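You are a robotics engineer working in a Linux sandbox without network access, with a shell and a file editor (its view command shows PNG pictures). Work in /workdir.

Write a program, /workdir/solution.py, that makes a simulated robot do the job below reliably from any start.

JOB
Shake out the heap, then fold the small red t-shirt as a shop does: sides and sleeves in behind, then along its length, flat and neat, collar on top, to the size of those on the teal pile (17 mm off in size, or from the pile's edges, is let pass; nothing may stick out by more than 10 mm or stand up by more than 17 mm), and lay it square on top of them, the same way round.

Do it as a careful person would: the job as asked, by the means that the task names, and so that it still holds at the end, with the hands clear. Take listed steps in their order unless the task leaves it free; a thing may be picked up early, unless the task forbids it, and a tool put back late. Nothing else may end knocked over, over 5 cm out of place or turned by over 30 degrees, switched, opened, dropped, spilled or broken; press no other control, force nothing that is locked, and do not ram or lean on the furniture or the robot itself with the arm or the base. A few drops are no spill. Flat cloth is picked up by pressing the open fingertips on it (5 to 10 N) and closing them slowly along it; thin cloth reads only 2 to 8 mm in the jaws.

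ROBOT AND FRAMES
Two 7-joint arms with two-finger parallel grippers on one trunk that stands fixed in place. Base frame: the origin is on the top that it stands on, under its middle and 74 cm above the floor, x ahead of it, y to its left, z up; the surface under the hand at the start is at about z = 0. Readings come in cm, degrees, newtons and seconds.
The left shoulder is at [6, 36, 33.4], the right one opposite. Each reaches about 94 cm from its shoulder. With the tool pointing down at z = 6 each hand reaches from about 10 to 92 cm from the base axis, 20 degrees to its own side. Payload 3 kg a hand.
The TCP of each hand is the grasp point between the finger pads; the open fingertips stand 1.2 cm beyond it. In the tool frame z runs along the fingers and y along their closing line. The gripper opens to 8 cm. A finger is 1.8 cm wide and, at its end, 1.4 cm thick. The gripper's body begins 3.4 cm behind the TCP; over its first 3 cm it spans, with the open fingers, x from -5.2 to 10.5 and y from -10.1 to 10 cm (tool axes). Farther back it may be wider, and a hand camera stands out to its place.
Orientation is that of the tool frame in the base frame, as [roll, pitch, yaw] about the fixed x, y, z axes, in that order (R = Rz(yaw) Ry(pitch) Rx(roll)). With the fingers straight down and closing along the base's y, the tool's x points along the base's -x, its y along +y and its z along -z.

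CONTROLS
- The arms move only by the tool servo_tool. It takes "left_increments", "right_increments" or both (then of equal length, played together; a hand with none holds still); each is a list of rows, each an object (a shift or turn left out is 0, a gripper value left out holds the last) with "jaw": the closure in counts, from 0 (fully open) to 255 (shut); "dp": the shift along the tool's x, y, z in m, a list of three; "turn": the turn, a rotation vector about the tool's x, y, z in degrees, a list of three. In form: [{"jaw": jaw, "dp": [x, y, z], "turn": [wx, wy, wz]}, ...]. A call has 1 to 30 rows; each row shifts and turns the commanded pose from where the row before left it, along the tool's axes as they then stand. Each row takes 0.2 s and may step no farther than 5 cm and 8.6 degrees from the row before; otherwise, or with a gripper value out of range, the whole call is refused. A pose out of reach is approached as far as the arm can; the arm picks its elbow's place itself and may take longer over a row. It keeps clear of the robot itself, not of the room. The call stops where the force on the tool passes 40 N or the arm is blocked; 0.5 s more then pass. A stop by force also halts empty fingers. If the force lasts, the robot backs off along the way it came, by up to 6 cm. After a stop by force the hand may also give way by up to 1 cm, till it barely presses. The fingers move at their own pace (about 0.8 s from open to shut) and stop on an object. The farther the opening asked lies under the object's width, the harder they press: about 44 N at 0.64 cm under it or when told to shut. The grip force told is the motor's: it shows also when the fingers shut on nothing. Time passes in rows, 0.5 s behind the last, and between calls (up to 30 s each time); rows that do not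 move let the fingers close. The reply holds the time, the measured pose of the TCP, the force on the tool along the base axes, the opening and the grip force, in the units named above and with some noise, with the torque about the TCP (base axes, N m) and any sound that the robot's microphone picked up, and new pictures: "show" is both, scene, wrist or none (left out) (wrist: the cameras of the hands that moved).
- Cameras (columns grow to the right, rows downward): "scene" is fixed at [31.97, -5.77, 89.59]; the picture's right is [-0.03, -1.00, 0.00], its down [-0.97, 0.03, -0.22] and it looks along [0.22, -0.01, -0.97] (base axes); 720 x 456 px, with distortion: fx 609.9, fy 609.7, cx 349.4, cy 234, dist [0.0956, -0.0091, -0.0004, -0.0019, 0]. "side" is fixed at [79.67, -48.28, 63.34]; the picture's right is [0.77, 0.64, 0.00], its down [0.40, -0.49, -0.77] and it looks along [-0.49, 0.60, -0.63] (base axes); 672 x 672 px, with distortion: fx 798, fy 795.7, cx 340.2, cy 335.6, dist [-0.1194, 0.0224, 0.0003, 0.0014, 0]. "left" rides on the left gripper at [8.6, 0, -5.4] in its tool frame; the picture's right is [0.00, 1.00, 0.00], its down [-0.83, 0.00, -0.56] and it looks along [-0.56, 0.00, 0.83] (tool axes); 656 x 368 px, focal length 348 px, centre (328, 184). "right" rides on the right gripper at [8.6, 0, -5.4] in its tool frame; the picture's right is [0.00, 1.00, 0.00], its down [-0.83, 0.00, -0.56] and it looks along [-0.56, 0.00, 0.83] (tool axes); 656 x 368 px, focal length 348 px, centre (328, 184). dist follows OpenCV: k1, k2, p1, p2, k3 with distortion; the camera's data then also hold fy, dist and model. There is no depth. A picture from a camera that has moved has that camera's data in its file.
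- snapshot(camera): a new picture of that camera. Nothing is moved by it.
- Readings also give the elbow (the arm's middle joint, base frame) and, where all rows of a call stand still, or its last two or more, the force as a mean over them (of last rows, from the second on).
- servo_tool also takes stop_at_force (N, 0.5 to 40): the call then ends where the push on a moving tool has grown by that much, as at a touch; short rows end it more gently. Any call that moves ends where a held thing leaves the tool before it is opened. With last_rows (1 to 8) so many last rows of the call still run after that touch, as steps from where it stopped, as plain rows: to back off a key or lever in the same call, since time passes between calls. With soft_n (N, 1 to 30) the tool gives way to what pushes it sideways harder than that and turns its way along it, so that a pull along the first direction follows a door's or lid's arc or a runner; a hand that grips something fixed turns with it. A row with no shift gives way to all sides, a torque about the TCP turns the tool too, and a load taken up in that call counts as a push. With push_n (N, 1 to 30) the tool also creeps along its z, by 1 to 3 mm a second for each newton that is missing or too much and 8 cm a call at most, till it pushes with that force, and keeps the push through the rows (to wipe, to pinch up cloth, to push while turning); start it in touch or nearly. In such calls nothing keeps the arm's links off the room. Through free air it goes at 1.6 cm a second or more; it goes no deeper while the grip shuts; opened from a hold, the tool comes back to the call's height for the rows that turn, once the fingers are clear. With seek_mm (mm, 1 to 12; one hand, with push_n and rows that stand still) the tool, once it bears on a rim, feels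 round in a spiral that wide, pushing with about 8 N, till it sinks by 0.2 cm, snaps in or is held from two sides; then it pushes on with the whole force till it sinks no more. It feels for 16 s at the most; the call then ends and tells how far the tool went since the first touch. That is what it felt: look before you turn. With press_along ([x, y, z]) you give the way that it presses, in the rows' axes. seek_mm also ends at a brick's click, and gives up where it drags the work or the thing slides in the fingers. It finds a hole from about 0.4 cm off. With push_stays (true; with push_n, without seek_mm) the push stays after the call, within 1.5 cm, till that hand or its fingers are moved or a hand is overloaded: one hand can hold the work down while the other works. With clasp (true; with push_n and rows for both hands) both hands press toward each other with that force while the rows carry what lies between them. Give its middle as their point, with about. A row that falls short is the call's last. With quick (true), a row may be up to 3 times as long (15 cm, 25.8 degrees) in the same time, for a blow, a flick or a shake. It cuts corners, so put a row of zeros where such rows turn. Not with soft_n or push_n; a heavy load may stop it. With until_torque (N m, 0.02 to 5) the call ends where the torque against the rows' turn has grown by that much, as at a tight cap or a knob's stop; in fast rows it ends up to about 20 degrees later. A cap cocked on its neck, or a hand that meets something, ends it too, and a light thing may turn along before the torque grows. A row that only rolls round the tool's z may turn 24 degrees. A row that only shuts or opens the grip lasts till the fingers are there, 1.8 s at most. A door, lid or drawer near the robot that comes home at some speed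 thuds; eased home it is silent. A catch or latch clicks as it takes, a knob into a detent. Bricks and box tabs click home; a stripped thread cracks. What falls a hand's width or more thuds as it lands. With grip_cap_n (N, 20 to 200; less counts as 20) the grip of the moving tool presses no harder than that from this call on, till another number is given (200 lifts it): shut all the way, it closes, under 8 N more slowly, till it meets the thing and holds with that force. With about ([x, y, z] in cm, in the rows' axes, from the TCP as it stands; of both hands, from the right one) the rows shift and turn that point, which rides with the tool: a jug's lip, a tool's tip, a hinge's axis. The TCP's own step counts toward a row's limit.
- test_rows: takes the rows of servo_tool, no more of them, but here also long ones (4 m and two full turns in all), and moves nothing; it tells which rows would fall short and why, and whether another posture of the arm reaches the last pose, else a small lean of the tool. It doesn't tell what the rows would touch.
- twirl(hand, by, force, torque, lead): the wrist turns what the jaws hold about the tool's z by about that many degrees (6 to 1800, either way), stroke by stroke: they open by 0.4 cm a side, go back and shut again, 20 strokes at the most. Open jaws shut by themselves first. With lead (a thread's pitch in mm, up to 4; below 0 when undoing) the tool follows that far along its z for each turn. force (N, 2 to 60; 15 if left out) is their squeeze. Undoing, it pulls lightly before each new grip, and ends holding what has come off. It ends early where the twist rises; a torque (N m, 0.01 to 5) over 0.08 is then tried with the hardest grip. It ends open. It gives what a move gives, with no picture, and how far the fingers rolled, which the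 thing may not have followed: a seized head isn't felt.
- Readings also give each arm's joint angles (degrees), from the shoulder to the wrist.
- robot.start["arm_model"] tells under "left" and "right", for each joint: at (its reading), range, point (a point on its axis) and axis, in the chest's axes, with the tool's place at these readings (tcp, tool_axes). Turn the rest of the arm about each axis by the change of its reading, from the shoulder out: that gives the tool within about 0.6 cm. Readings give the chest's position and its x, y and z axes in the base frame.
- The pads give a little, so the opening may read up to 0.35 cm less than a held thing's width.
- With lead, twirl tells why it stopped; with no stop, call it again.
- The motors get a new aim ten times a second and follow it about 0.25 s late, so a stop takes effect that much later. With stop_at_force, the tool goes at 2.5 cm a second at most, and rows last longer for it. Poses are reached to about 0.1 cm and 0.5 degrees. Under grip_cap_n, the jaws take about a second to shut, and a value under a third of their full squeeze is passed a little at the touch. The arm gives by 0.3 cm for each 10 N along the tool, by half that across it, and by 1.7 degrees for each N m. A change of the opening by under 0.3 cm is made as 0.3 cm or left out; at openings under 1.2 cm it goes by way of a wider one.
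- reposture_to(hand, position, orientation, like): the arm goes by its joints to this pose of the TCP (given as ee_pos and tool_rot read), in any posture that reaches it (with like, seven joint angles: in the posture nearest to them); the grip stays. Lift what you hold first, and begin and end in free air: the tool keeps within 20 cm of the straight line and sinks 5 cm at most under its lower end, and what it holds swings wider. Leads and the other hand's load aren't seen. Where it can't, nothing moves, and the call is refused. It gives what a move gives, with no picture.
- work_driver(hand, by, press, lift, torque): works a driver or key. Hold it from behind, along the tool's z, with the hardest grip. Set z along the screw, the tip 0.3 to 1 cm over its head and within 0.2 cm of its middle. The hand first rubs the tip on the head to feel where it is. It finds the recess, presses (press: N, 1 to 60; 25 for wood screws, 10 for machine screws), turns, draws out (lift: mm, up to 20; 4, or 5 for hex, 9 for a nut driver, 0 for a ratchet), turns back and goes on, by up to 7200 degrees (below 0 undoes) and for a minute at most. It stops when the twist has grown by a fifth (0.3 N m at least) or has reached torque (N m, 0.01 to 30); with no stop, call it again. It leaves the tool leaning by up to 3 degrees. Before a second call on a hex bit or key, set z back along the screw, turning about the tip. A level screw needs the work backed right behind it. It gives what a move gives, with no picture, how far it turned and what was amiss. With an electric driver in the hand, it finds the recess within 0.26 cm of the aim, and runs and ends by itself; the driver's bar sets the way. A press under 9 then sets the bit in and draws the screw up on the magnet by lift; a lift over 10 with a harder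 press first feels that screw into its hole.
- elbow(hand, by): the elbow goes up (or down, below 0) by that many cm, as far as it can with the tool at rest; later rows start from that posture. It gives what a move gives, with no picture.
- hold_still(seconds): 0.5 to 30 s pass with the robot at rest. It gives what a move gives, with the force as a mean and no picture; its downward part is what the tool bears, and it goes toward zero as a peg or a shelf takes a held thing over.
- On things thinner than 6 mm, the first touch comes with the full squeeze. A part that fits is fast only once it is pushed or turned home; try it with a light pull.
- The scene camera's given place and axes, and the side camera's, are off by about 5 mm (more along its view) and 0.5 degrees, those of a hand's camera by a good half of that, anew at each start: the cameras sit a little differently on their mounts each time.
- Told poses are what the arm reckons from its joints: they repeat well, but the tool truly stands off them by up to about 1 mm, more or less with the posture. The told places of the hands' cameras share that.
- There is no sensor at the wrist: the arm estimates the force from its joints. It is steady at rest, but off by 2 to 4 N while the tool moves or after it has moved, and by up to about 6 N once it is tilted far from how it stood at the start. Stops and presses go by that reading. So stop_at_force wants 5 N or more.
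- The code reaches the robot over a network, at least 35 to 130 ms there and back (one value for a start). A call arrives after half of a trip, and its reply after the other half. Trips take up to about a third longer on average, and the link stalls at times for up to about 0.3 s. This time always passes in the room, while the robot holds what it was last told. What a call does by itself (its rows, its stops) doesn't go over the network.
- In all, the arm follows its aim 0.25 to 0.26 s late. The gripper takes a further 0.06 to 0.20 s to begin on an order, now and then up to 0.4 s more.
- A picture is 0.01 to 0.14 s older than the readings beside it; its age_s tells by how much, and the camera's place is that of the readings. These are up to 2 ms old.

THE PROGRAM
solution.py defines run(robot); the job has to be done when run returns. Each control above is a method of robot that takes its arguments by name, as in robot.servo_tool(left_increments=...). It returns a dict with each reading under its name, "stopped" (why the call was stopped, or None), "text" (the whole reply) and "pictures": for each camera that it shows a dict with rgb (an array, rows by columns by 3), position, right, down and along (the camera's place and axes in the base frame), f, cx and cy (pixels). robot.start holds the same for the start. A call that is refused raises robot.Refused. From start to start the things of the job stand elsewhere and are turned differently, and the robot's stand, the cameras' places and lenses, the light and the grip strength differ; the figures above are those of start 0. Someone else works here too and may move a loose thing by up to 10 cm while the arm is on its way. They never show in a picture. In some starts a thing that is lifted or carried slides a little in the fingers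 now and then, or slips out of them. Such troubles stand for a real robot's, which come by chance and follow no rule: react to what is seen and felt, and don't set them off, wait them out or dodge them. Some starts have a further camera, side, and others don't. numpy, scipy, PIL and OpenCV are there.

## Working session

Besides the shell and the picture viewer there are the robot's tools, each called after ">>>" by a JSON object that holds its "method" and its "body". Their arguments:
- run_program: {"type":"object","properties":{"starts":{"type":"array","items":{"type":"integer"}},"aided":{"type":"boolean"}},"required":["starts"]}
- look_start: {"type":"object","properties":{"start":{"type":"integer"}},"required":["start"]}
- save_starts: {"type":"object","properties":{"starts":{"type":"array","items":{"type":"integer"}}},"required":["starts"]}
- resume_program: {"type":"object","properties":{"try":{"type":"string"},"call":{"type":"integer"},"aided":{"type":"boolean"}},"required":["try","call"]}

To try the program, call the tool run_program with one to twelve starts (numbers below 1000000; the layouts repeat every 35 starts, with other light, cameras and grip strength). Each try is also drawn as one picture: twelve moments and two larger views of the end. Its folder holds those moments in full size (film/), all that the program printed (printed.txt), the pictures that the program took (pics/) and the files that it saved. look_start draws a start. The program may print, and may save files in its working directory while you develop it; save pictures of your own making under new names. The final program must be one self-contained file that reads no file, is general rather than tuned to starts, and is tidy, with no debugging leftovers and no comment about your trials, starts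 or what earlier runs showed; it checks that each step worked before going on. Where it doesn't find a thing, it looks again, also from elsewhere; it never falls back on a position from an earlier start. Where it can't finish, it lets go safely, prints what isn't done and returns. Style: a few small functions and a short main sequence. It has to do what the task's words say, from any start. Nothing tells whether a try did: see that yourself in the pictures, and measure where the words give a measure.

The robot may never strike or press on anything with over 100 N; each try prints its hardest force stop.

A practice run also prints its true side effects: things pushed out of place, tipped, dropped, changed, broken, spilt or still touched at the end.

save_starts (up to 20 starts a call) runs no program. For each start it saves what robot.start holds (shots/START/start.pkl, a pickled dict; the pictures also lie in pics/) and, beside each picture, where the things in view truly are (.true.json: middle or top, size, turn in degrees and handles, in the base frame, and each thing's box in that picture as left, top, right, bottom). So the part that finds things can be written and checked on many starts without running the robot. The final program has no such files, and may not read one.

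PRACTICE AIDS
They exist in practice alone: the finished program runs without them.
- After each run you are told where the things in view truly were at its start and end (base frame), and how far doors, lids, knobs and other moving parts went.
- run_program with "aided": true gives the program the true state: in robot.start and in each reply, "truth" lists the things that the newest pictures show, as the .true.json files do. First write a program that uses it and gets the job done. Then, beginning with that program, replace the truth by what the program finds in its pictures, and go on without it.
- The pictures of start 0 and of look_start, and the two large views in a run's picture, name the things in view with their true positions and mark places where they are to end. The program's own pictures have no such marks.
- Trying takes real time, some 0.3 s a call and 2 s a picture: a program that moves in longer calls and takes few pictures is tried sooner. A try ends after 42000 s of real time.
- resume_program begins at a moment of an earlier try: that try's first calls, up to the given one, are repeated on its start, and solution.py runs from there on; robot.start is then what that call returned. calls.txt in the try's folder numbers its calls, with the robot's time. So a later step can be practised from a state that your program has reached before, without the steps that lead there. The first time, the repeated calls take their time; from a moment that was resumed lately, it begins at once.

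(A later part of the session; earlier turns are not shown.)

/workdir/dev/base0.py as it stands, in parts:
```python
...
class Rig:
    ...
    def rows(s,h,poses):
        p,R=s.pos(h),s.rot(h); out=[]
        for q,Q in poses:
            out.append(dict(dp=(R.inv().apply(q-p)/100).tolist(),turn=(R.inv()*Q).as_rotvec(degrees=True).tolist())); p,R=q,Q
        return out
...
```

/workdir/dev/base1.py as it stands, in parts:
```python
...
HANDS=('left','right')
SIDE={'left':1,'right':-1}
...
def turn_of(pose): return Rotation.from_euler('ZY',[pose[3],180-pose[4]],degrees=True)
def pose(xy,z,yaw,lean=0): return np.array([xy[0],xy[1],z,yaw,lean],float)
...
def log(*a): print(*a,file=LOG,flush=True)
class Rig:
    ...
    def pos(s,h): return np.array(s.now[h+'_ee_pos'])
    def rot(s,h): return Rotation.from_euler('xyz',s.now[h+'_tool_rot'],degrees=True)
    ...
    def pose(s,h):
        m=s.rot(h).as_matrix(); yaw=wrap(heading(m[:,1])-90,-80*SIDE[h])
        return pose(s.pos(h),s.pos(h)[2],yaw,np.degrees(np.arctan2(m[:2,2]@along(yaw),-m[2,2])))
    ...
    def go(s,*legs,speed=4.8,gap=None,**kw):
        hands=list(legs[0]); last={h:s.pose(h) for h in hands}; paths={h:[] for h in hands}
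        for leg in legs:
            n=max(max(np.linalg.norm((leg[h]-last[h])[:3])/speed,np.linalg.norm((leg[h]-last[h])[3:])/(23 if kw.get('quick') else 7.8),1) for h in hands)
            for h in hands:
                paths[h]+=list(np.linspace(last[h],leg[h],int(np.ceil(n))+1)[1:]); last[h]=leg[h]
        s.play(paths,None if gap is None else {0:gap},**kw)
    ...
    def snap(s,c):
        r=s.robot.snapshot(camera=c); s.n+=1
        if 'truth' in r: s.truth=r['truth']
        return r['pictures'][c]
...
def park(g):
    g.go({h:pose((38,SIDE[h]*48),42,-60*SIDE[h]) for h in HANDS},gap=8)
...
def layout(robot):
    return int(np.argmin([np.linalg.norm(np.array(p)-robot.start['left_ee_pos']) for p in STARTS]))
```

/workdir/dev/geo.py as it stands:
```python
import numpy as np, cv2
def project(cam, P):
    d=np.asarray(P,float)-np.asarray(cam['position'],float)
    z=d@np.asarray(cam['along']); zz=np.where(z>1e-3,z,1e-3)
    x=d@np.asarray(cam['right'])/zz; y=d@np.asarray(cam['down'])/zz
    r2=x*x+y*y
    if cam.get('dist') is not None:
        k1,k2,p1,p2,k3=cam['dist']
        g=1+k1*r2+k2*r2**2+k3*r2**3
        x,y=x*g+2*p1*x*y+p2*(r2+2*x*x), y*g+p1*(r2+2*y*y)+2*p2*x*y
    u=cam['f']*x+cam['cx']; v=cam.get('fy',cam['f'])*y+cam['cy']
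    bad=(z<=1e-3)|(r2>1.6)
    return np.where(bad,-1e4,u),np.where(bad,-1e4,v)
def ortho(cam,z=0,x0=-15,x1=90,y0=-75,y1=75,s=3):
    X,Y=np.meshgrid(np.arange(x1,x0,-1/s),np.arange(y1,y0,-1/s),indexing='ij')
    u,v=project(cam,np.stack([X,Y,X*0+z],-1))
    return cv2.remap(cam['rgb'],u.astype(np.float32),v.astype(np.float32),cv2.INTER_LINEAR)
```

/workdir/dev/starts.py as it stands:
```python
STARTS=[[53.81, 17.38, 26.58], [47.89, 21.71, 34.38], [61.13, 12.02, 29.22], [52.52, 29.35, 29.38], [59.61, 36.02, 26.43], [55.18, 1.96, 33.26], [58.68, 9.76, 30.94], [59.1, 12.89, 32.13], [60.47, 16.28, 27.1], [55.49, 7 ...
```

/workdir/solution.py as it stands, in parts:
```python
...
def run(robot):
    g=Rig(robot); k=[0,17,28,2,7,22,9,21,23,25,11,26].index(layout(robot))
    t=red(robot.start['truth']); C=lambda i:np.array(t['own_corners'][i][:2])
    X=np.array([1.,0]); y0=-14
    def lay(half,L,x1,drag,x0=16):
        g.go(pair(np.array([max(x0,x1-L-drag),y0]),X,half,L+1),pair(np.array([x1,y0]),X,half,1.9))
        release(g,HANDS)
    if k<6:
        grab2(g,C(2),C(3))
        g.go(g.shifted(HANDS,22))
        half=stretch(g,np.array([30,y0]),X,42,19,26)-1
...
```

>>> {"method": "run_program", "body": {"starts": [0,17,28,2,7,22,9,21,23,25,11,26], "aided": true}}

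```text
start 0: the program ran to its end; ended at 83 s after 30 calls; force stops 0; side effects: none; picture: runs/006_start0/film.png
truly, at the start (base frame, cm): small red t-shirt middle [55.9, -9.7, 3.1], its own corners (two of the hem, then the upper outer ends) [[59.1, -8.6, 0.8], [56.6, -7.9, 0.1], [50.1, -1.1, 0.1], [58.6, -19.7, 0.2]], the middle of its top edge [51.5, -11.4, 0.2], 21% lying open; folded teal t-shirt middle [54.7, 26.7, 3.6], turned 68.0 degrees; folded teal t-shirt middle [53.8, 26.4, 1.5], turned 65.0 degrees; t-shirt tray middle [54.1, 26.5, 0.5], turned 66.0 degrees
truly, at the end (base frame, cm): small red t-shirt middle [43.8, -28.2, 1.7], its own corners (two of the hem, then the upper outer ends) [[29.4, -30.3, 0.8], [40.6, -28.2, 0.1], [27.6, -28.8, 2.6], [58.6, -38.6, 0.6]], the middle of its top edge [53.2, -33.1, 1.7], 35% lying open
sleeves 9 0.36
hem 20 0.61
shoulders 30 0.35

start 17: the program ran to its end; ended at 90 s after 30 calls; force stops 0; side effects: none; picture: runs/006_start17/film.png
truly, at the start (base frame, cm): small red t-shirt middle [55.4, -19.3, 3.1], its own corners (two of the hem, then the upper outer ends) [[58.8, -19.2, 0.8], [56.5, -17.8, 0.1], [52.3, -9.4, 0.1], [55.1, -29.7, 0.2]], the middle of its top edge [50.7, -19.7, 0.2], 21% lying open; folded teal t-shirt middle [60.3, 29.3, 3.6], turned 65.0 degrees; folded teal t-shirt middle [59.4, 29.4, 1.5], turned 63.0 degrees; t-shirt tray middle [59.7, 29.1, 0.5], turned 64.0 degrees
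truly, at the end (base frame, cm): small red t-shirt middle [41.7, -27.5, 1.4], its own corners (two of the hem, then the upper outer ends) [[36.4, -25.7, 0.2], [21.4, -30.7, 0.2], [37.6, -24.4, 0.1], [55.5, -38.0, 0.6]], the middle of its top edge [54.6, -28.1, 0.2], 43% lying open
sleeves 9 0.34
hem 20 0.61
shoulders 30 0.43

start 28: the program ran to its end; ended at 91 s after 32 calls; force stops 0; side effects: none; picture: runs/006_start28/film.png
truly, at the start (base frame, cm): small red t-shirt middle [59.1, -11.7, 3.1], its own corners (two of the hem, then the upper outer ends) [[61.4, -9.2, 0.8], [58.8, -9.8, 0.1], [49.9, -6.7, 0.1], [66.1, -19.3, 0.2]], the middle of its top edge [56.0, -15.2, 0.2], 21% lying open; folded teal t-shirt middle [49.7, 34.3, 3.6], turned 93.0 degrees; folded teal t-shirt middle [48.6, 34.5, 1.5], turned 90.0 degrees; t-shirt tray middle [49.2, 33.8, 0.5], turned 91.0 degrees
truly, at the end (base frame, cm): small red t-shirt middle [59.2, -11.6, 2.9], its own corners (two of the hem, then the upper outer ends) [[61.3, -9.2, 0.7], [58.8, -9.8, 0.1], [49.9, -6.7, 0.1], [66.1, -19.3, 0.2]], the middle of its top edge [56.0, -15.2, 0.2], 22% lying open; folded teal t-shirt middle [49.7, 34.3, 3.6], turned 93.0 degrees; folded teal t-shirt middle [48.6, 34.5, 1.5], turned 90.0 degrees
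sleeves 9 0.21
hem 20 0.21
shoulders 32 0.22

start 2: the program ran to its end; ended at 79 s after 31 calls; force stops 0; side effects: none; picture: runs/006_start2/film.png
truly, at the start (base frame, cm): small red t-shirt middle [53.0, -3.0, 3.1], its own corners (two of the hem, then the upper outer ends) [[56.1, -1.7, 0.8], [53.5, -1.1, 0.1], [46.7, 5.3, 0.1], [56.3, -12.8, 0.2]], the middle of its top edge [48.7, -5.0, 0.2], 22% lying open; folded teal t-shirt middle [54.5, 29.7, 3.6], turned 87.0 degrees; folded teal t-shirt middle [53.3, 29.2, 1.5], turned 84.0 degrees; t-shirt tray middle [53.9, 29.3, 0.5], turned 86.0 degrees
truly, at the end (base frame, cm): small red t-shirt middle [20.8, -18.8, 1.7], its own corners (two of the hem, then the upper outer ends) [[24.9, -20.4, 0.2], [21.6, 0.4, 0.2], [18.1, -1.8, 0.2], [23.3, -41.9, 1.3]], the middle of its top edge [12.2, -22.2, 0.2], 36% lying open
sleeves 9 0.36
hem 21 0.36
shoulders 31 0.36

start 7: the program ran to its end; ended at 85 s after 31 calls; force stops 0; side effects: none; picture: runs/006_start7/film.png
truly, at the start (base frame, cm): small red t-shirt middle [52.5, -2.3, 3.1], its own corners (two of the hem, then the upper outer ends) [[55.9, -2.0, 0.8], [53.6, -0.7, 0.1], [49.2, 7.6, 0.1], [52.4, -12.6, 0.2]], the middle of its top edge [47.8, -2.8, 0.2], 22% lying open; folded teal t-shirt middle [53.8, 30.9, 3.6], turned 89.0 degrees; folded teal t-shirt middle [52.6, 30.2, 1.5], turned 86.0 degrees; t-shirt tray middle [53.3, 30.4, 0.5], turned 87.0 degrees
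truly, at the end (base frame, cm): small red t-shirt middle [44.7, 1.1, 1.5], its own corners (two of the hem, then the upper outer ends) [[36.4, -1.9, 0.1], [34.0, 10.0, 1.1], [59.6, 10.4, 0.5], [28.8, -4.5, 2.2]], the middle of its top edge [52.5, 4.4, 1.4], 36% lying open; folded teal t-shirt middle [53.8, 30.9, 3.6], turned 89.0 degrees
sleeves 9 0.31
hem 21 0.53
shoulders 31 0.36

start 22: the program ran to its end; ended at 101 s after 33 calls; force stops 0; side effects: none; picture: runs/006_start22/film.png
truly, at the start (base frame, cm): small red t-shirt middle [54.4, -5.0, 3.1], its own corners (two of the hem, then the upper outer ends) [[57.5, -3.7, 0.8], [54.9, -3.1, 0.1], [48.2, 3.4, 0.1], [57.5, -14.9, 0.2]], the middle of its top edge [50.0, -6.9, 0.2], 21% lying open; folded teal t-shirt middle [54.2, 29.6, 3.6], turned 89.0 degrees; folded teal t-shirt middle [52.9, 29.0, 1.5], turned 86.0 degrees; t-shirt tray middle [53.7, 29.1, 0.5], turned 87.0 degrees
truly, at the end (base frame, cm): small red t-shirt middle [48.4, -15.3, 0.7], its own corners (two of the hem, then the upper outer ends) [[29.3, -32.5, 1.4], [24.4, -3.8, 0.2], [55.5, -1.4, 0.1], [54.9, -28.6, 1.6]], the middle of its top edge [66.1, -13.8, 0.2], 83% lying open
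sleeves 9 0.34
hem 21 0.54
shoulders 33 0.83

start 9: the program ran to its end; ended at 68 s after 31 calls; force stops 1, the hardest at 40 N; side effects: none; picture: runs/006_start9/film.png
truly, at the start (base frame, cm): small red t-shirt middle [49.1, -13.0, 3.1], its own corners (two of the hem, then the upper outer ends) [[52.3, -13.9, 0.8], [50.6, -11.9, 0.1], [49.3, -2.6, 0.1], [45.5, -22.7, 0.2]], the middle of its top edge [44.5, -11.9, 0.2], 21% lying open; folded teal t-shirt middle [54.0, 29.9, 3.6], turned 87.0 degrees; folded teal t-shirt middle [52.7, 29.0, 1.5], turned 84.0 degrees; t-shirt tray middle [53.5, 29.5, 0.5], turned 86.0 degrees
truly, at the end (base frame, cm): small red t-shirt middle [18.5, -17.0, 2.0], its own corners (two of the hem, then the upper outer ends) [[22.0, -30.0, 0.1], [22.8, -4.6, 0.2], [18.9, 3.9, 0.3], [17.8, -39.4, 0.1]], the middle of its top edge [18.2, -16.9, 0.2], 28% lying open
line 9 0.21
pair 20 0.28
pair 31 0.28

start 21: the program ran to its end; ended at 71 s after 31 calls; force stops 0; side effects: none; picture: runs/006_start21/film.png
truly, at the start (base frame, cm): small red t-shirt middle [51.0, -16.7, 3.1], its own corners (two of the hem, then the upper outer ends) [[54.3, -16.2, 0.8], [52.0, -15.0, 0.1], [46.9, -7.1, 0.1], [51.7, -27.0, 0.2]], the middle of its top edge [46.4, -17.5, 0.2], 21% lying open; folded teal t-shirt middle [53.2, 28.4, 3.6], turned 98.0 degrees; folded teal t-shirt middle [52.1, 27.6, 1.5], turned 96.0 degrees; t-shirt tray middle [52.7, 27.8, 0.5], turned 97.0 degrees
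truly, at the end (base frame, cm): small red t-shirt middle [18.0, -6.3, 1.5], its own corners (two of the hem, then the upper outer ends) [[21.8, -27.3, 0.2], [21.5, -3.5, 0.2], [19.2, 19.8, 0.7], [15.6, -26.4, 0.1]], the middle of its top edge [8.2, -3.1, 0.2], 38% lying open
line 9 0.19
pair 20 0.43
pair 31 0.38

start 23: the program ran to its end; ended at 77 s after 32 calls; force stops 0; side effects: child tee is still touched; picture: runs/006_start23/film.png
truly, at the start (base frame, cm): small red t-shirt middle [54.0, -7.5, 3.1], its own corners (two of the hem, then the upper outer ends) [[57.4, -8.0, 0.8], [55.4, -6.2, 0.1], [52.7, 2.8, 0.1], [51.9, -17.7, 0.2]], the middle of its top edge [49.3, -7.1, 0.2], 21% lying open; folded teal t-shirt middle [57.4, 32.4, 3.6], turned 97.0 degrees; folded teal t-shirt middle [56.3, 31.6, 1.5], turned 95.0 degrees; t-shirt tray middle [56.9, 31.9, 0.5], turned 96.0 degrees
truly, at the end (base frame, cm): small red t-shirt middle [24.6, -40.2, 2.4], its own corners (two of the hem, then the upper outer ends) [[25.7, -37.5, 1.5], [26.8, -47.8, 0.2], [29.6, -31.5, 0.1], [19.9, -48.4, 0.9]], the middle of its top edge [15.7, -40.4, 0.4], 23% lying open
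line 9 0.21
pair 21 0.23
pair 32 0.23

start 25: the program ran to its end; ended at 80 s after 31 calls; force stops 0; side effects: child tee is still touched; picture: runs/006_start25/film.png
truly, at the start (base frame, cm): small red t-shirt middle [50.2, -15.0, 3.1], its own corners (two of the hem, then the upper outer ends) [[53.5, -14.7, 0.8], [51.2, -13.4, 0.1], [46.5, -5.3, 0.1], [50.5, -25.4, 0.2]], the middle of its top edge [45.5, -15.7, 0.2], 22% lying open; folded teal t-shirt middle [55.8, 34.7, 3.6], turned 86.0 degrees; folded teal t-shirt middle [54.5, 34.0, 1.5], turned 83.0 degrees; t-shirt tray middle [55.2, 34.3, 0.5], turned 84.0 degrees
truly, at the end (base frame, cm): small red t-shirt middle [21.0, -29.5, 1.8], its own corners (two of the hem, then the upper outer ends) [[21.4, -6.8, 1.0], [24.9, -28.9, 0.1], [25.8, -35.8, 4.1], [17.0, -16.3, 2.3]], the middle of its top edge [18.8, -38.9, 5.5], 30% lying open; folded teal t-shirt middle [55.8, 34.7, 3.6], turned 86.0 degrees
line 9 0.26
pair 20 0.39
pair 31 0.3

start 11: the program ran to its end; ended at 86 s after 33 calls; force stops 1, the hardest at 50 N; side effects: none; picture: runs/006_start11/film.png
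truly, at the start (base frame, cm): small red t-shirt middle [53.8, -6.5, 3.1], its own corners (two of the hem, then the upper outer ends) [[57.0, -5.3, 0.8], [54.4, -4.7, 0.1], [47.8, 1.9, 0.1], [56.8, -16.4, 0.2]], the middle of its top edge [49.5, -8.4, 0.2], 21% lying open; folded teal t-shirt middle [57.7, 28.2, 3.6], turned 86.0 degrees; folded teal t-shirt middle [56.5, 27.8, 1.5], turned 84.0 degrees; t-shirt tray middle [57.2, 27.8, 0.5], turned 85.0 degrees
truly, at the end (base frame, cm): small red t-shirt middle [20.5, -10.7, 1.4], its own corners (two of the hem, then the upper outer ends) [[23.7, -4.8, 0.7], [25.5, -27.4, 1.1], [23.3, -28.6, 1.1], [17.6, 10.6, 1.2]], the middle of its top edge [9.3, -12.6, 0.2], 41% lying open
pair 11 0.4
pair 22 0.41
pair 33 0.41

start 26: the program ran to its end; ended at 84 s after 34 calls; force stops 0; side effects: none; picture: runs/006_start26/film.png
truly, at the start (base frame, cm): small red t-shirt middle [55.9, -14.2, 3.1], its own corners (two of the hem, then the upper outer ends) [[59.2, -14.2, 0.8], [57.1, -12.7, 0.1], [53.4, -4.1, 0.1], [54.9, -24.5, 0.2]], the middle of its top edge [51.1, -14.3, 0.2], 21% lying open; folded teal t-shirt middle [57.7, 21.9, 3.6], turned 105.0 degrees; folded teal t-shirt middle [56.9, 21.3, 1.5], turned 103.0 degrees; t-shirt tray middle [57.3, 21.3, 0.5], turned 104.0 degrees
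truly, at the end (base frame, cm): small red t-shirt middle [19.3, -10.9, 2.0], its own corners (two of the hem, then the upper outer ends) [[23.7, -20.8, 0.2], [24.6, 3.3, 0.2], [20.9, 6.8, 2.6], [17.3, -32.5, 0.1]], the middle of its top edge [16.2, -8.4, 0.3], 30% lying open
pair 12 0.21
pair 23 0.3
pair 34 0.3
```

```bash
ls /workdir/runs /workdir/runs/006_start0
```

```text
/workdir/runs:
002_start1
004_start0
005_start0
005_start17
005_start25
005_start28
006_start0
006_start11
006_start17
006_start2
006_start21
006_start22
006_start23
006_start25
006_start26
006_start28
006_start7
006_start9

/workdir/runs/006_start0:
calls.txt
film
film.png
log.txt
look00.pkl
look01.pkl
look02.pkl
pics
printed.txt
solution.py
```

```bash
cd /workdir; grep '^#' runs/006_start0/log.txt | cut -c1-230 | head -19; echo; grep '^#' runs/006_start2/log.txt | cut -c1-260 | sed -n 2,7p; echo;  grep '^#' runs/006_start9/log.txt | cut -c1-330 | sed -n 1,4p;  grep -h '40 N\|passed' runs/006_start{9,11}/log.txt | cut -c1-300
```

```text
#1 real 9 clk 4.6 l [50.45, -1.87, 2.57, -65.3, -0.1] F[-0.5, 0.0, 1.5] g3.49 r [58.25, -18.96, 2.61, 114.5, -0.0] F[0.3, 1.3, -0.3] g3.56 None []
#2 real 212 clk 12.8 l [50.38, -1.92, 1.82, -65.7, 0.3] F[-1.1, 0.3, 7.0] g0.48 r [58.37, -18.94, 1.42, 114.4, 0.0] F[-0.4, 0.4, 7.2] g0.28 None ['push_n']
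#3 real 41 clk 14.4 l [50.33, -1.99, 23.53, -65.7, -0.1] F[-0.2, 1.0, -0.6] g0.48 r [58.4, -18.91, 23.18, 114.5, 0.2] F[-0.2, 0.8, 0.1] g0.27 None []
#4 real 48 clk 16.6 l [30.04, 4.98, 42.09, -89.8, 0.1] F[0.8, 0.5, -0.1] g0.46 r [30.0, -33.01, 42.06, 90.3, -0.1] F[0.4, 0.3, 0.0] g0.27 None []
#5 real 48 clk 19.1 l [30.02, 8.42, 42.06, -89.8, 0.2] F[0.8, -3.1, -0.6] g0.46 r [29.99, -36.46, 42.04, 89.9, 0.0] F[-0.3, 4.3, -0.6] g0.27 stopped in row 9 (right hand): the force on the tool changed by as much as was a ['stop_a
#6 real 26 clk 20.5 l [19.02, 7.57, 31.86, -90.0, -0.4] F[1.0, -1.7, 0.7] g0.46 r [20.67, -35.64, 33.66, 89.9, -0.0] F[-0.1, 1.0, 0.9] g0.27 None []
#7 real 34 clk 22.6 l [19.04, 7.62, 45.96, -90.1, -0.2] F[0.7, 1.7, 0.8] g2.95 r [20.68, -35.67, 47.63, 89.9, -0.0] F[-0.8, 0.5, 0.0] g2.97 None []
#8 real 2 clk 25.4 l [37.93, 47.94, 41.84, -60.0, -0.0] F[-0.2, 0.0, -0.4] g7.99 r [38.11, -47.96, 42.04, 60.2, 0.2] F[-0.2, 0.3, 0.1] g7.99 None []
#10 real 27 clk 30.2 l [22.27, 8.43, 2.6, -81.8, -0.3] F[0.2, 0.5, 0.7] g3.49 r [25.42, -13.7, 2.47, 98.1, -0.2] F[-0.6, -0.8, 0.7] g3.49 None []
#11 real 73 clk 33.4 l [22.24, 8.38, 1.94, -81.8, -0.1] F[0.0, 0.6, 6.3] g0.5 r [25.29, -13.75, 1.97, 98.2, -0.3] F[-1.0, -0.1, 6.0] g0.28 None ['push_n']
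#12 real 48 clk 36.1 l [22.22, 8.45, 21.72, -81.8, -0.2] F[0.5, -0.5, 0.5] g0.5 r [25.22, -13.79, 21.83, 98.3, -0.3] F[-0.6, 1.2, -1.9] g0.28 None []
#13 real 35 clk 38.4 l [24.02, -1.94, 55.01, -89.8, -0.0] F[0.8, -1.2, -0.4] g0.5 r [24.01, -26.08, 54.97, 89.9, 0.0] F[0.0, 0.0, -0.7] g0.28 None []
#14 real 24 clk 40.3 l [24.01, 0.36, 54.97, -90.3, 0.2] F[0.2, -3.2, 1.0] g0.5 r [24.01, -28.27, 54.94, 89.9, -0.0] F[-0.4, 3.2, 0.9] g0.28 stopped in row 7 (right hand): the force on the tool changed by as much as was a ['stop_at
#15 real 24 clk 42.1 l [24.03, 0.42, 55.07, -90.3, 0.3] F[1.6, -3.2, 0.4] g0.5 r [24.04, -28.3, 54.95, 90.0, 0.1] F[-2.0, 4.2, -0.9] g0.28 None ['quick']
#17 real 56 clk 46.0 l [63.97, -0.12, 2.07, -90.0, -0.2] F[0.9, -2.2, 2.4] g0.5 r [64.01, -27.69, 2.05, 90.0, -0.0] F[-1.6, 2.4, 2.0] g0.29 None []
#18 real 25 clk 48.1 l [63.93, -0.03, 15.73, -90.0, -0.2] F[0.0, 0.1, 0.5] g3.0 r [63.86, -27.76, 15.96, 90.0, 0.0] F[0.2, 2.3, -1.2] g3.0 None []
#19 real 2 clk 52.1 l [37.98, 47.83, 42.05, -59.9, -0.1] F[0.2, 0.1, 0.4] g7.99 r [37.98, -47.92, 41.93, 59.8, 0.1] F[0.2, 0.1, -1.1] g7.98 None []
#21 real 6 clk 55.9 l [39.9, -0.6, 2.87, -86.5, -0.1] F[-0.7, 0.1, -0.1] g3.47 r [41.76, -27.63, 2.51, 93.3, -0.4] F[0.3, 1.3, -0.9] g3.56 None []
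#22 real 100 clk 64.1 l [40.03, -0.65, 1.42, -86.6, 0.2] F[-2.0, 1.2, 7.5] g0.0 r [41.85, -27.64, 1.43, 93.5, -0.1] F[0.7, 0.4, 7.2] g0.38 None ['push_n']

#2 real 218 clk 13.1 l [47.1, 4.54, 1.87, -62.2, 0.5] F[1.1, 3.0, 7.5] g0.47 r [55.99, -12.02, 1.44, 118.1, 0.1] F[-1.9, 0.0, 8.6] g0.26 None ['push_n']
#3 real 38 clk 14.7 l [47.12, 4.5, 23.6, -62.2, -0.0] F[1.2, 0.6, 0.3] g0.47 r [55.88, -11.96, 23.05, 118.1, 0.1] F[-0.3, -0.3, 1.4] g0.26 None []
#4 real 45 clk 16.8 l [29.99, 4.91, 42.03, -89.6, -0.1] F[2.8, 0.8, 1.3] g0.47 r [29.96, -32.93, 42.05, 89.9, 0.2] F[0.0, 0.7, 1.7] g0.26 None []
#5 real 44 clk 19.3 l [29.97, 8.32, 42.02, -90.0, -0.1] F[0.1, -2.8, -0.5] g0.47 r [29.93, -36.42, 42.03, 89.9, 0.1] F[-0.2, 3.1, 1.5] g0.26 stopped in row 9 (left hand): the force on the tool changed by as much as was as ['stop_at_force']
#6 real 25 clk 20.6 l [19.09, 7.45, 31.97, -90.2, 0.1] F[2.0, -0.8, 0.4] g0.47 r [20.74, -35.58, 33.61, 90.0, -0.4] F[-0.4, 0.5, 1.5] g0.26 None []
#7 real 25 clk 22.8 l [18.98, 7.43, 45.99, -90.2, 0.3] F[2.6, 0.0, -0.2] g2.96 r [20.69, -35.65, 47.58, 90.0, -0.4] F[0.7, -1.7, -0.7] g2.96 None []

#1 real 2 clk 3.1 l [55.51, 7.37, 29.58, -0.0, 0.1] F[0.0, 1.3, -0.7] g8.0 r [49.59, -5.53, 25.76, 82.7, 0.3] F[1.0, -1.2, -0.4] g3.5 stopped in row 13 (right hand): the force on the tool passed its limit at 40 N ( []
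#2 real 2 clk 6.4 l [55.51, 7.36, 29.58, -0.1, 0.1] F[-0.1, 1.2, -0.7] g8.0 r [49.61, -5.57, 23.32, 82.6, 0.1] F[1.6, -1.0, 1.1] g0.0 None ['push_n']
#3 real 2 clk 8.2 l [55.51, 7.36, 29.58, -0.1, 0.1] F[-0.1, 1.0, -0.2] g8.0 r [48.69, -4.97, 44.85, 83.2, 0.1] F[-1.0, -0.4, -0.1] g0.0 None []
#4 real 1 clk 9.9 l [55.51, 7.37, 29.58, -0.1, 0.1] F[0.7, 0.7, -0.2] g8.0 r [48.72, -4.93, 44.88, 83.3, 0.1] F[0.4, 0.8, 1.1] g0.0 None ['quick']
#1 real 2 clk 3.1 l [55.51, 7.37, 29.58, -0.0, 0.1] F[0.0, 1.3, -0.7] g8.0 r [49.59, -5.53, 25.76, 82.7, 0.3] F[1.0, -1.2, -0.4] g3.5 stopped in row 13 (right hand): the force on the tool passed its limit at 40 N ( []
#24 real 2 clk 70.0 l [22.8, 21.31, 29.24, -82.7, -0.1] F[0.4, 1.4, 2.1] g0.0 r [23.89, -35.33, 30.47, 78.1, 0.2] F[0.9, -0.1, 0.7] g0.0 stopped in row 8 (right hand): the force on the tool passed its limit at 50 N (t ['push_n']
```

```bash
cd /workdir; cat > dev/looks.py <<'E'
import pickle, cv2, numpy as np, sys, glob
sys.path.insert(0,'dev')
from geo import *
def tile(f,S=4.5,x0=5,x1=78,y0=-52,y1=22):
    d=pickle.load(open(f,'rb'))
    im=ortho(d['pics'][0],0.5,x0,x1,y0,y1,S)[:,:,::-1].copy()
    t=d['truth']
    for i,c in enumerate(t['own_corners']+[t['neck']]):
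        cv2.circle(im,(int((y1-c[1])*S),int((x1-c[0])*S)),3,[(255,0,0),(255,255,0),(0,255,0),(0,255,255),(255,255,255)][i],-1)
    cv2.putText(im,f.split('/')[1][:3]+'/'+f.split('start')[1].replace('look','').replace('.pkl','')+' '+d['tag']+f" {t['lies_open']}",(3,14),0,0.45,(0,0,0),1)
    return im
def sheet(ims,n,out):
    ims=ims+[ims[0]*0]*(-len(ims)%n)
    cv2.imwrite(out,np.vstack([np.hstack(ims[i:i+n]) for i in range(0,len(ims),n)]))
if __name__=='__main__':
    fs=[f for s in sys.argv[2:] for f in sorted(glob.glob(f'runs/{sys.argv[1]}_start{s}/look*.pkl'))]
    sheet([tile(f) for f in fs],6,'viz/a.jpg')
E
python3 dev/looks.py 006 0 17 7 22 21 25 11 26
```

```text
(no output)
```

View /workdir/viz/a.jpg

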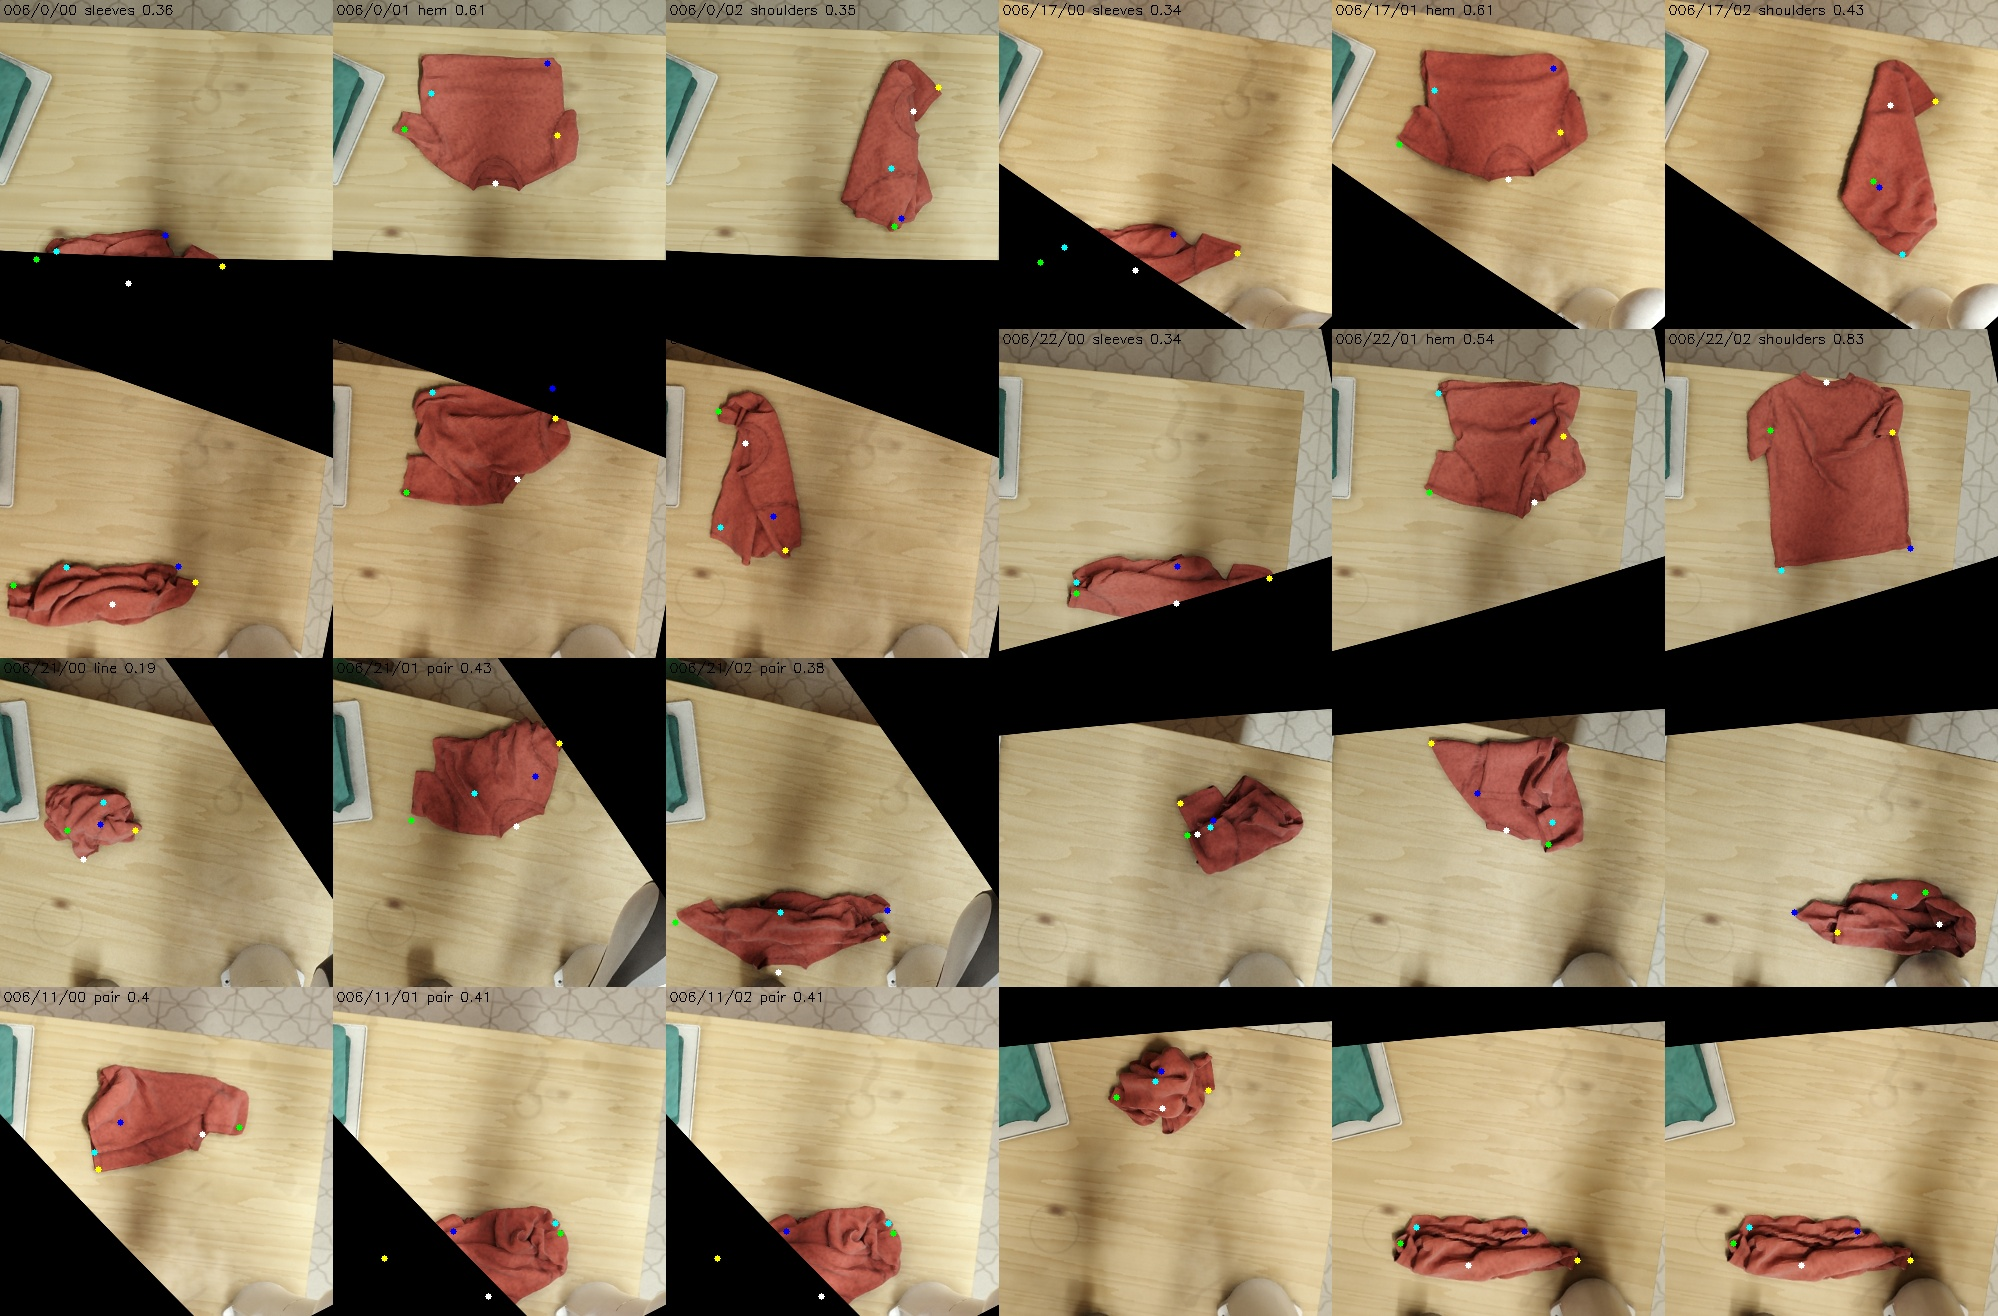

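```bash
cd /workdir; cat dev/base1.py dev/starts.py > solution.py; cat >> solution.py <<'E'
def run(robot):
    g=Rig(robot); k=layout(robot); views=[]
    for lean in (0,-23,-45):
        g.go({h:pose((42,SIDE[h]*20),48,0,lean) for h in HANDS})
        views+=[g.snap(h) for h in HANDS]
    T=[x for x in g.truth+robot.start['truth'] if 'teal' in x['name']]
    g.go({h:pose((42,SIDE[h]*20),48,0,0) for h in HANDS})
    T+=[x for x in (g.snap('left'),g.truth)[1] if 'teal' in x['name']]
    c=np.array(T[0]['centre'][:2])
    g.go({'right':pose((38,-48),42,0),'left':g.pose('left')})
    for d in (-10,10):
        g.go({'left':pose(c+[3,d],36,0,-27)}); views.append(g.snap('left'))
    pickle.dump(dict(views=views,truth=g.truth+T,start=robot.start['truth']),open('survey.pkl','wb'))
    if k==0:
        park(g)
        g.go({'right':pose((45,-15),20,90)})
        def test(h,qs):
            p,R=g.pos(h),g.rot(h); rows=[]
            for q in qs:
                Q=turn_of(q); rows.append(dict(dp=(R.inv().apply(q[:3]-p)/100).tolist(),turn=(R.inv()*Q).as_rotvec(degrees=True).tolist())); p,R=q[:3],Q
            t=time.time(); r=robot.test_rows(**{h+'_increments':rows}); log('TEST',[np.round(q).tolist() for q in qs[:1]+qs[-1:]],round(time.time()-t,1),r['text'] if 'text' in r else r, list(r))
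        for z in (1.5,12,25,45):
            test('right',[pose((6+r*0.8,-36+r*0.6),z,90) for r in range(36,12,-2)])
        for lean in (0,20,40,60):
            test('right',[pose((6+r*0.6,-36+r*0.8),27,53,lean) for r in range(76,98,2)])
        test('right',[pose((x,0),2,90) for x in range(30,2,-2)])
        test('right',[pose((38,y),42,90) for y in range(10,46,3)])
        for r in (30,26,22,18):
            g.go({'right':pose((6+r*0.8,-36+r*0.6),8,90)}); log(g.now['text'])
        g.go({'right':pose((45,-15),20,90)}); log(g.now['text'])
E
```

```text
(no output)
```

>>> {"method": "run_program", "body": {"starts": [0,1,3,4,5,10,13,16,18,19,27,34], "aided": true}}

```text
start 0: the program ran to its end; ended at 29 s after 33 calls; force stops 0; side effects: none; picture: runs/007_start0/film.png
truly, at the start (base frame, cm): small red t-shirt middle [55.9, -9.7, 3.1], its own corners (two of the hem, then the upper outer ends) [[59.1, -8.6, 0.8], [56.6, -7.9, 0.1], [50.1, -1.1, 0.1], [58.6, -19.7, 0.2]], the middle of its top edge [51.5, -11.4, 0.2], 21% lying open; folded teal t-shirt middle [54.7, 26.7, 3.6], turned 68.0 degrees; folded teal t-shirt middle [53.8, 26.4, 1.5], turned 65.0 degrees; t-shirt tray middle [54.1, 26.5, 0.5], turned 66.0 degrees
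truly, at the end (base frame, cm): small red t-shirt middle [55.9, -9.7, 3.1], its own corners (two of the hem, then the upper outer ends) [[59.1, -8.6, 0.8], [56.6, -7.9, 0.1], [50.1, -1.1, 0.1], [58.6, -19.7, 0.2]], the middle of its top edge [51.5, -11.4, 0.2], 21% lying open

start 1: the program ran to its end; ended at 14 s after 16 calls; force stops 0; side effects: none; picture: runs/007_start1/film.png
truly, at the start (base frame, cm): small red t-shirt middle [56.5, -6.6, 3.1], its own corners (two of the hem, then the upper outer ends) [[59.4, -4.7, 0.8], [56.7, -4.7, 0.1], [48.8, 0.4, 0.1], [61.6, -15.6, 0.2]], the middle of its top edge [52.7, -9.3, 0.2], 21% lying open; folded teal t-shirt middle [48.5, 34.9, 3.6], turned 112.0 degrees; folded teal t-shirt middle [47.7, 33.6, 1.5], turned 110.0 degrees; t-shirt tray middle [48.2, 34.3, 0.5], turned 111.0 degrees
truly, at the end (base frame, cm): small red t-shirt middle [56.5, -6.6, 3.1], its own corners (two of the hem, then the upper outer ends) [[59.4, -4.7, 0.8], [56.7, -4.7, 0.1], [48.8, 0.4, 0.1], [61.6, -15.6, 0.2]], the middle of its top edge [52.7, -9.3, 0.2], 21% lying open; folded teal t-shirt middle [48.5, 34.9, 3.6], turned 112.0 degrees; folded teal t-shirt middle [47.7, 33.6, 1.5], turned 110.0 degrees; t-shirt tray middle [48.2, 34.3, 0.5], turned 111.0 degrees

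start 3: the program ran to its end; ended at 12 s after 16 calls; force stops 0; side effects: none; picture: runs/007_start3/film.png
truly, at the start (base frame, cm): small red t-shirt middle [52.9, 5.7, 3.1], its own corners (two of the hem, then the upper outer ends) [[56.0, 7.0, 0.8], [53.4, 7.6, 0.1], [46.6, 14.0, 0.1], [56.1, -4.1, 0.2]], the middle of its top edge [48.6, 3.8, 0.2], 22% lying open; folded teal t-shirt middle [37.0, 48.9, 3.6], turned 99.0 degrees; folded teal t-shirt middle [36.0, 48.9, 1.5], turned 96.0 degrees; t-shirt tray middle [36.6, 48.4, 0.5], turned 98.0 degrees
truly, at the end (base frame, cm): small red t-shirt middle [52.9, 5.7, 3.1], its own corners (two of the hem, then the upper outer ends) [[56.0, 7.0, 0.8], [53.4, 7.6, 0.1], [46.6, 14.0, 0.1], [56.1, -4.1, 0.2]], the middle of its top edge [48.6, 3.8, 0.2], 22% lying open; folded teal t-shirt middle [37.0, 48.9, 3.6], turned 99.0 degrees; folded teal t-shirt middle [36.0, 48.9, 1.5], turned 96.0 degrees; t-shirt tray middle [36.6, 48.4, 0.5], turned 98.0 degrees

start 4: the program crashed; ended at 7 s after 11 calls; force stops 0; side effects: none; picture: runs/007_start4/film.png
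truly, at the start (base frame, cm): small red t-shirt middle [49.7, 8.1, 3.1], its own corners (two of the hem, then the upper outer ends) [[50.2, 11.5, 0.8], [48.4, 9.5, 0.1], [39.4, 7.0, 0.1], [59.8, 5.9, 0.2]], the middle of its top edge [49.2, 3.4, 0.2], 21% lying open
truly, at the end (base frame, cm): small red t-shirt middle [49.7, 8.1, 3.1], its own corners (two of the hem, then the upper outer ends) [[50.2, 11.5, 0.8], [48.4, 9.5, 0.1], [39.4, 7.0, 0.1], [59.8, 5.9, 0.2]], the middle of its top edge [49.2, 3.4, 0.2], 21% lying open
Traceback (most recent call last):
  File "solution.py", line 94, in run
    c=np.array(T[0]['centre'][:2])
               ~^^^
IndexError: list index out of range

start 5: the program ran to its end; ended at 13 s after 16 calls; force stops 0; side effects: none; picture: runs/007_start5/film.png
truly, at the start (base frame, cm): small red t-shirt middle [55.0, -20.3, 3.1], its own corners (two of the hem, then the upper outer ends) [[58.1, -18.9, 0.8], [55.5, -18.5, 0.1], [48.5, -12.3, 0.1], [58.6, -30.1, 0.2]], the middle of its top edge [50.8, -22.4, 0.2], 21% lying open; folded teal t-shirt middle [60.7, 16.0, 3.6], turned 78.0 degrees; folded teal t-shirt middle [59.6, 15.8, 1.5], turned 76.0 degrees; t-shirt tray middle [60.1, 15.7, 0.5], turned 77.0 degrees
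truly, at the end (base frame, cm): small red t-shirt middle [55.0, -20.3, 3.1], its own corners (two of the hem, then the upper outer ends) [[58.1, -18.9, 0.8], [55.5, -18.5, 0.1], [48.5, -12.3, 0.1], [58.6, -30.1, 0.2]], the middle of its top edge [50.8, -22.4, 0.2], 21% lying open; folded teal t-shirt middle [60.7, 16.0, 3.6], turned 78.0 degrees; folded teal t-shirt middle [59.6, 15.8, 1.5], turned 76.0 degrees; t-shirt tray middle [60.1, 15.7, 0.5], turned 77.0 degrees

start 10: the program ran to its end; ended at 12 s after 16 calls; force stops 0; side effects: none; picture: runs/007_start10/film.png
truly, at the start (base frame, cm): small red t-shirt middle [59.2, -4.3, 3.1], its own corners (two of the hem, then the upper outer ends) [[60.4, -1.2, 0.8], [58.2, -2.7, 0.1], [48.9, -3.1, 0.1], [68.5, -8.9, 0.2]], the middle of its top edge [57.6, -8.8, 0.2], 22% lying open; folded teal t-shirt middle [26.2, 22.0, 3.6], turned 124.0 degrees
truly, at the end (base frame, cm): small red t-shirt middle [59.2, -4.3, 3.1], its own corners (two of the hem, then the upper outer ends) [[60.4, -1.2, 0.8], [58.2, -2.7, 0.1], [48.9, -3.1, 0.1], [68.5, -8.9, 0.2]], the middle of its top edge [57.6, -8.8, 0.2], 22% lying open; folded teal t-shirt middle [26.2, 22.0, 3.6], turned 124.0 degrees; folded teal t-shirt middle [25.5, 21.4, 1.5], turned 122.0 degrees; t-shirt tray middle [26.1, 21.4, 0.5], turned 123.0 degrees

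start 13: the program ran to its end; ended at 13 s after 16 calls; force stops 0; side effects: none; picture: runs/007_start13/film.png
truly, at the start (base frame, cm): small red t-shirt middle [21.4, 4.4, 3.1], its own corners (two of the hem, then the upper outer ends) [[24.7, 3.6, 0.8], [22.9, 5.6, 0.1], [21.0, 14.8, 0.1], [18.4, -5.6, 0.2]], the middle of its top edge [16.8, 5.2, 0.2], 21% lying open; folded teal t-shirt middle [44.8, 32.5, 3.6], turned 60.0 degrees; folded teal t-shirt middle [43.2, 32.3, 1.5], turned 57.0 degrees; t-shirt tray middle [44.1, 32.4, 0.5], turned 58.0 degrees
truly, at the end (base frame, cm): small red t-shirt middle [21.4, 4.4, 3.1], its own corners (two of the hem, then the upper outer ends) [[24.7, 3.6, 0.8], [22.9, 5.6, 0.1], [21.0, 14.8, 0.1], [18.4, -5.6, 0.2]], the middle of its top edge [16.8, 5.2, 0.2], 21% lying open; folded teal t-shirt middle [44.8, 32.5, 3.6], turned 60.0 degrees; folded teal t-shirt middle [43.2, 32.3, 1.5], turned 57.0 degrees; t-shirt tray middle [44.1, 32.4, 0.5], turned 58.0 degrees

start 16: the program ran to its end; ended at 13 s after 16 calls; force stops 0; side effects: none; picture: runs/007_start16/film.png
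truly, at the start (base frame, cm): small red t-shirt middle [61.8, -2.3, 3.1], its own corners (two of the hem, then the upper outer ends) [[62.7, 0.9, 0.8], [60.7, -0.8, 0.1], [51.4, -2.3, 0.1], [71.6, -5.8, 0.2]], the middle of its top edge [60.8, -6.9, 0.2], 21% lying open; folded teal t-shirt middle [31.4, 15.9, 3.6], turned 131.0 degrees; folded teal t-shirt middle [30.5, 15.4, 1.5], turned 128.0 degrees; t-shirt tray middle [31.3, 15.2, 0.5], turned 130.0 degrees
truly, at the end (base frame, cm): small red t-shirt middle [61.8, -2.3, 3.1], its own corners (two of the hem, then the upper outer ends) [[62.7, 0.9, 0.8], [60.7, -0.8, 0.1], [51.4, -2.3, 0.1], [71.6, -5.8, 0.2]], the middle of its top edge [60.8, -6.9, 0.2], 21% lying open; folded teal t-shirt middle [31.4, 15.9, 3.6], turned 131.0 degrees; folded teal t-shirt middle [30.5, 15.4, 1.5], turned 128.0 degrees; t-shirt tray middle [31.3, 15.2, 0.5], turned 130.0 degrees

start 18: the program ran to its end; ended at 12 s after 16 calls; force stops 0; side effects: none; picture: runs/007_start18/film.png
truly, at the start (base frame, cm): small red t-shirt middle [55.4, -9.0, 3.1], its own corners (two of the hem, then the upper outer ends) [[57.1, -6.1, 0.8], [54.7, -7.3, 0.1], [45.4, -6.3, 0.1], [64.0, -14.8, 0.2]], the middle of its top edge [53.2, -13.2, 0.2], 21% lying open; folded teal t-shirt middle [34.6, 17.3, 3.6], turned 142.0 degrees; folded teal t-shirt middle [34.3, 16.0, 1.5], turned 139.0 degrees; t-shirt tray middle [34.7, 16.7, 0.5], turned 141.0 degrees
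truly, at the end (base frame, cm): small red t-shirt middle [55.4, -9.0, 3.1], its own corners (two of the hem, then the upper outer ends) [[57.1, -6.1, 0.8], [54.7, -7.3, 0.1], [45.4, -6.3, 0.1], [64.0, -14.8, 0.2]], the middle of its top edge [53.2, -13.2, 0.2], 21% lying open; folded teal t-shirt middle [34.6, 17.3, 3.6], turned 142.0 degrees; folded teal t-shirt middle [34.3, 16.0, 1.5], turned 139.0 degrees; t-shirt tray middle [34.7, 16.7, 0.5], turned 141.0 degrees

start 19: the program ran to its end; ended at 16 s after 16 calls; force stops 0; side effects: none; picture: runs/007_start19/film.png
truly, at the start (base frame, cm): small red t-shirt middle [52.1, -36.8, 3.1], its own corners (two of the hem, then the upper outer ends) [[55.3, -35.8, 0.8], [52.8, -35.0, 0.1], [46.8, -27.8, 0.1], [54.2, -46.9, 0.2]], the middle of its top edge [47.6, -38.2, 0.2], 22% lying open; folded teal t-shirt middle [55.6, 0.2, 3.6], turned 72.0 degrees; folded teal t-shirt middle [54.7, 0.7, 1.5], turned 69.0 degrees; t-shirt tray middle [54.9, -0.1, 0.5], turned 71.0 degrees
truly, at the end (base frame, cm): small red t-shirt middle [52.1, -36.8, 3.1], its own corners (two of the hem, then the upper outer ends) [[55.3, -35.8, 0.8], [52.8, -35.0, 0.1], [46.8, -27.8, 0.1], [54.2, -46.9, 0.2]], the middle of its top edge [47.6, -38.2, 0.2], 22% lying open; folded teal t-shirt middle [55.6, 0.2, 3.6], turned 72.0 degrees; folded teal t-shirt middle [54.7, 0.7, 1.5], turned 69.0 degrees; t-shirt tray middle [54.9, -0.1, 0.5], turned 71.0 degrees

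start 27: the program ran to its end; ended at 14 s after 16 calls; force stops 0; side effects: none; picture: runs/007_start27/film.png
truly, at the start (base frame, cm): small red t-shirt middle [47.9, 19.3, 3.1], its own corners (two of the hem, then the upper outer ends) [[51.2, 20.0, 0.8], [48.8, 21.0, 0.1], [43.3, 28.7, 0.1], [49.2, 9.0, 0.2]], the middle of its top edge [43.3, 18.2, 0.2], 21% lying open; folded teal t-shirt middle [39.8, 50.1, 3.6], turned 108.0 degrees; folded teal t-shirt middle [38.8, 49.1, 1.5], turned 105.0 degrees; t-shirt tray middle [39.5, 49.5, 0.5], turned 106.0 degrees
truly, at the end (base frame, cm): small red t-shirt middle [47.9, 19.3, 3.1], its own corners (two of the hem, then the upper outer ends) [[51.2, 20.0, 0.8], [48.8, 21.0, 0.1], [43.3, 28.7, 0.1], [49.2, 9.0, 0.2]], the middle of its top edge [43.3, 18.2, 0.2], 21% lying open; folded teal t-shirt middle [39.8, 50.1, 3.6], turned 108.0 degrees; folded teal t-shirt middle [38.8, 49.1, 1.5], turned 105.0 degrees; t-shirt tray middle [39.5, 49.5, 0.5], turned 106.0 degrees

start 34: the program ran to its end; ended at 15 s after 16 calls; force stops 0; side effects: none; picture: runs/007_start34/film.png
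truly, at the start (base frame, cm): small red t-shirt middle [50.6, 2.8, 3.1], its own corners (two of the hem, then the upper outer ends) [[53.9, 3.4, 0.8], [51.5, 4.5, 0.1], [46.2, 12.2, 0.1], [51.6, -7.5, 0.2]], the middle of its top edge [46.0, 1.8, 0.2], 22% lying open; folded teal t-shirt middle [43.0, 48.4, 3.6], turned 74.0 degrees; folded teal t-shirt middle [42.1, 47.8, 1.5], turned 71.0 degrees; t-shirt tray middle [42.4, 48.1, 0.5], turned 73.0 degrees
truly, at the end (base frame, cm): small red t-shirt middle [50.6, 2.8, 3.1], its own corners (two of the hem, then the upper outer ends) [[53.9, 3.4, 0.8], [51.5, 4.5, 0.1], [46.2, 12.2, 0.1], [51.6, -7.5, 0.2]], the middle of its top edge [46.0, 1.8, 0.2], 22% lying open; folded teal t-shirt middle [43.0, 48.4, 3.6], turned 74.0 degrees; folded teal t-shirt middle [42.1, 47.8, 1.5], turned 71.0 degrees; t-shirt tray middle [42.4, 48.1, 0.5], turned 73.0 degrees
```

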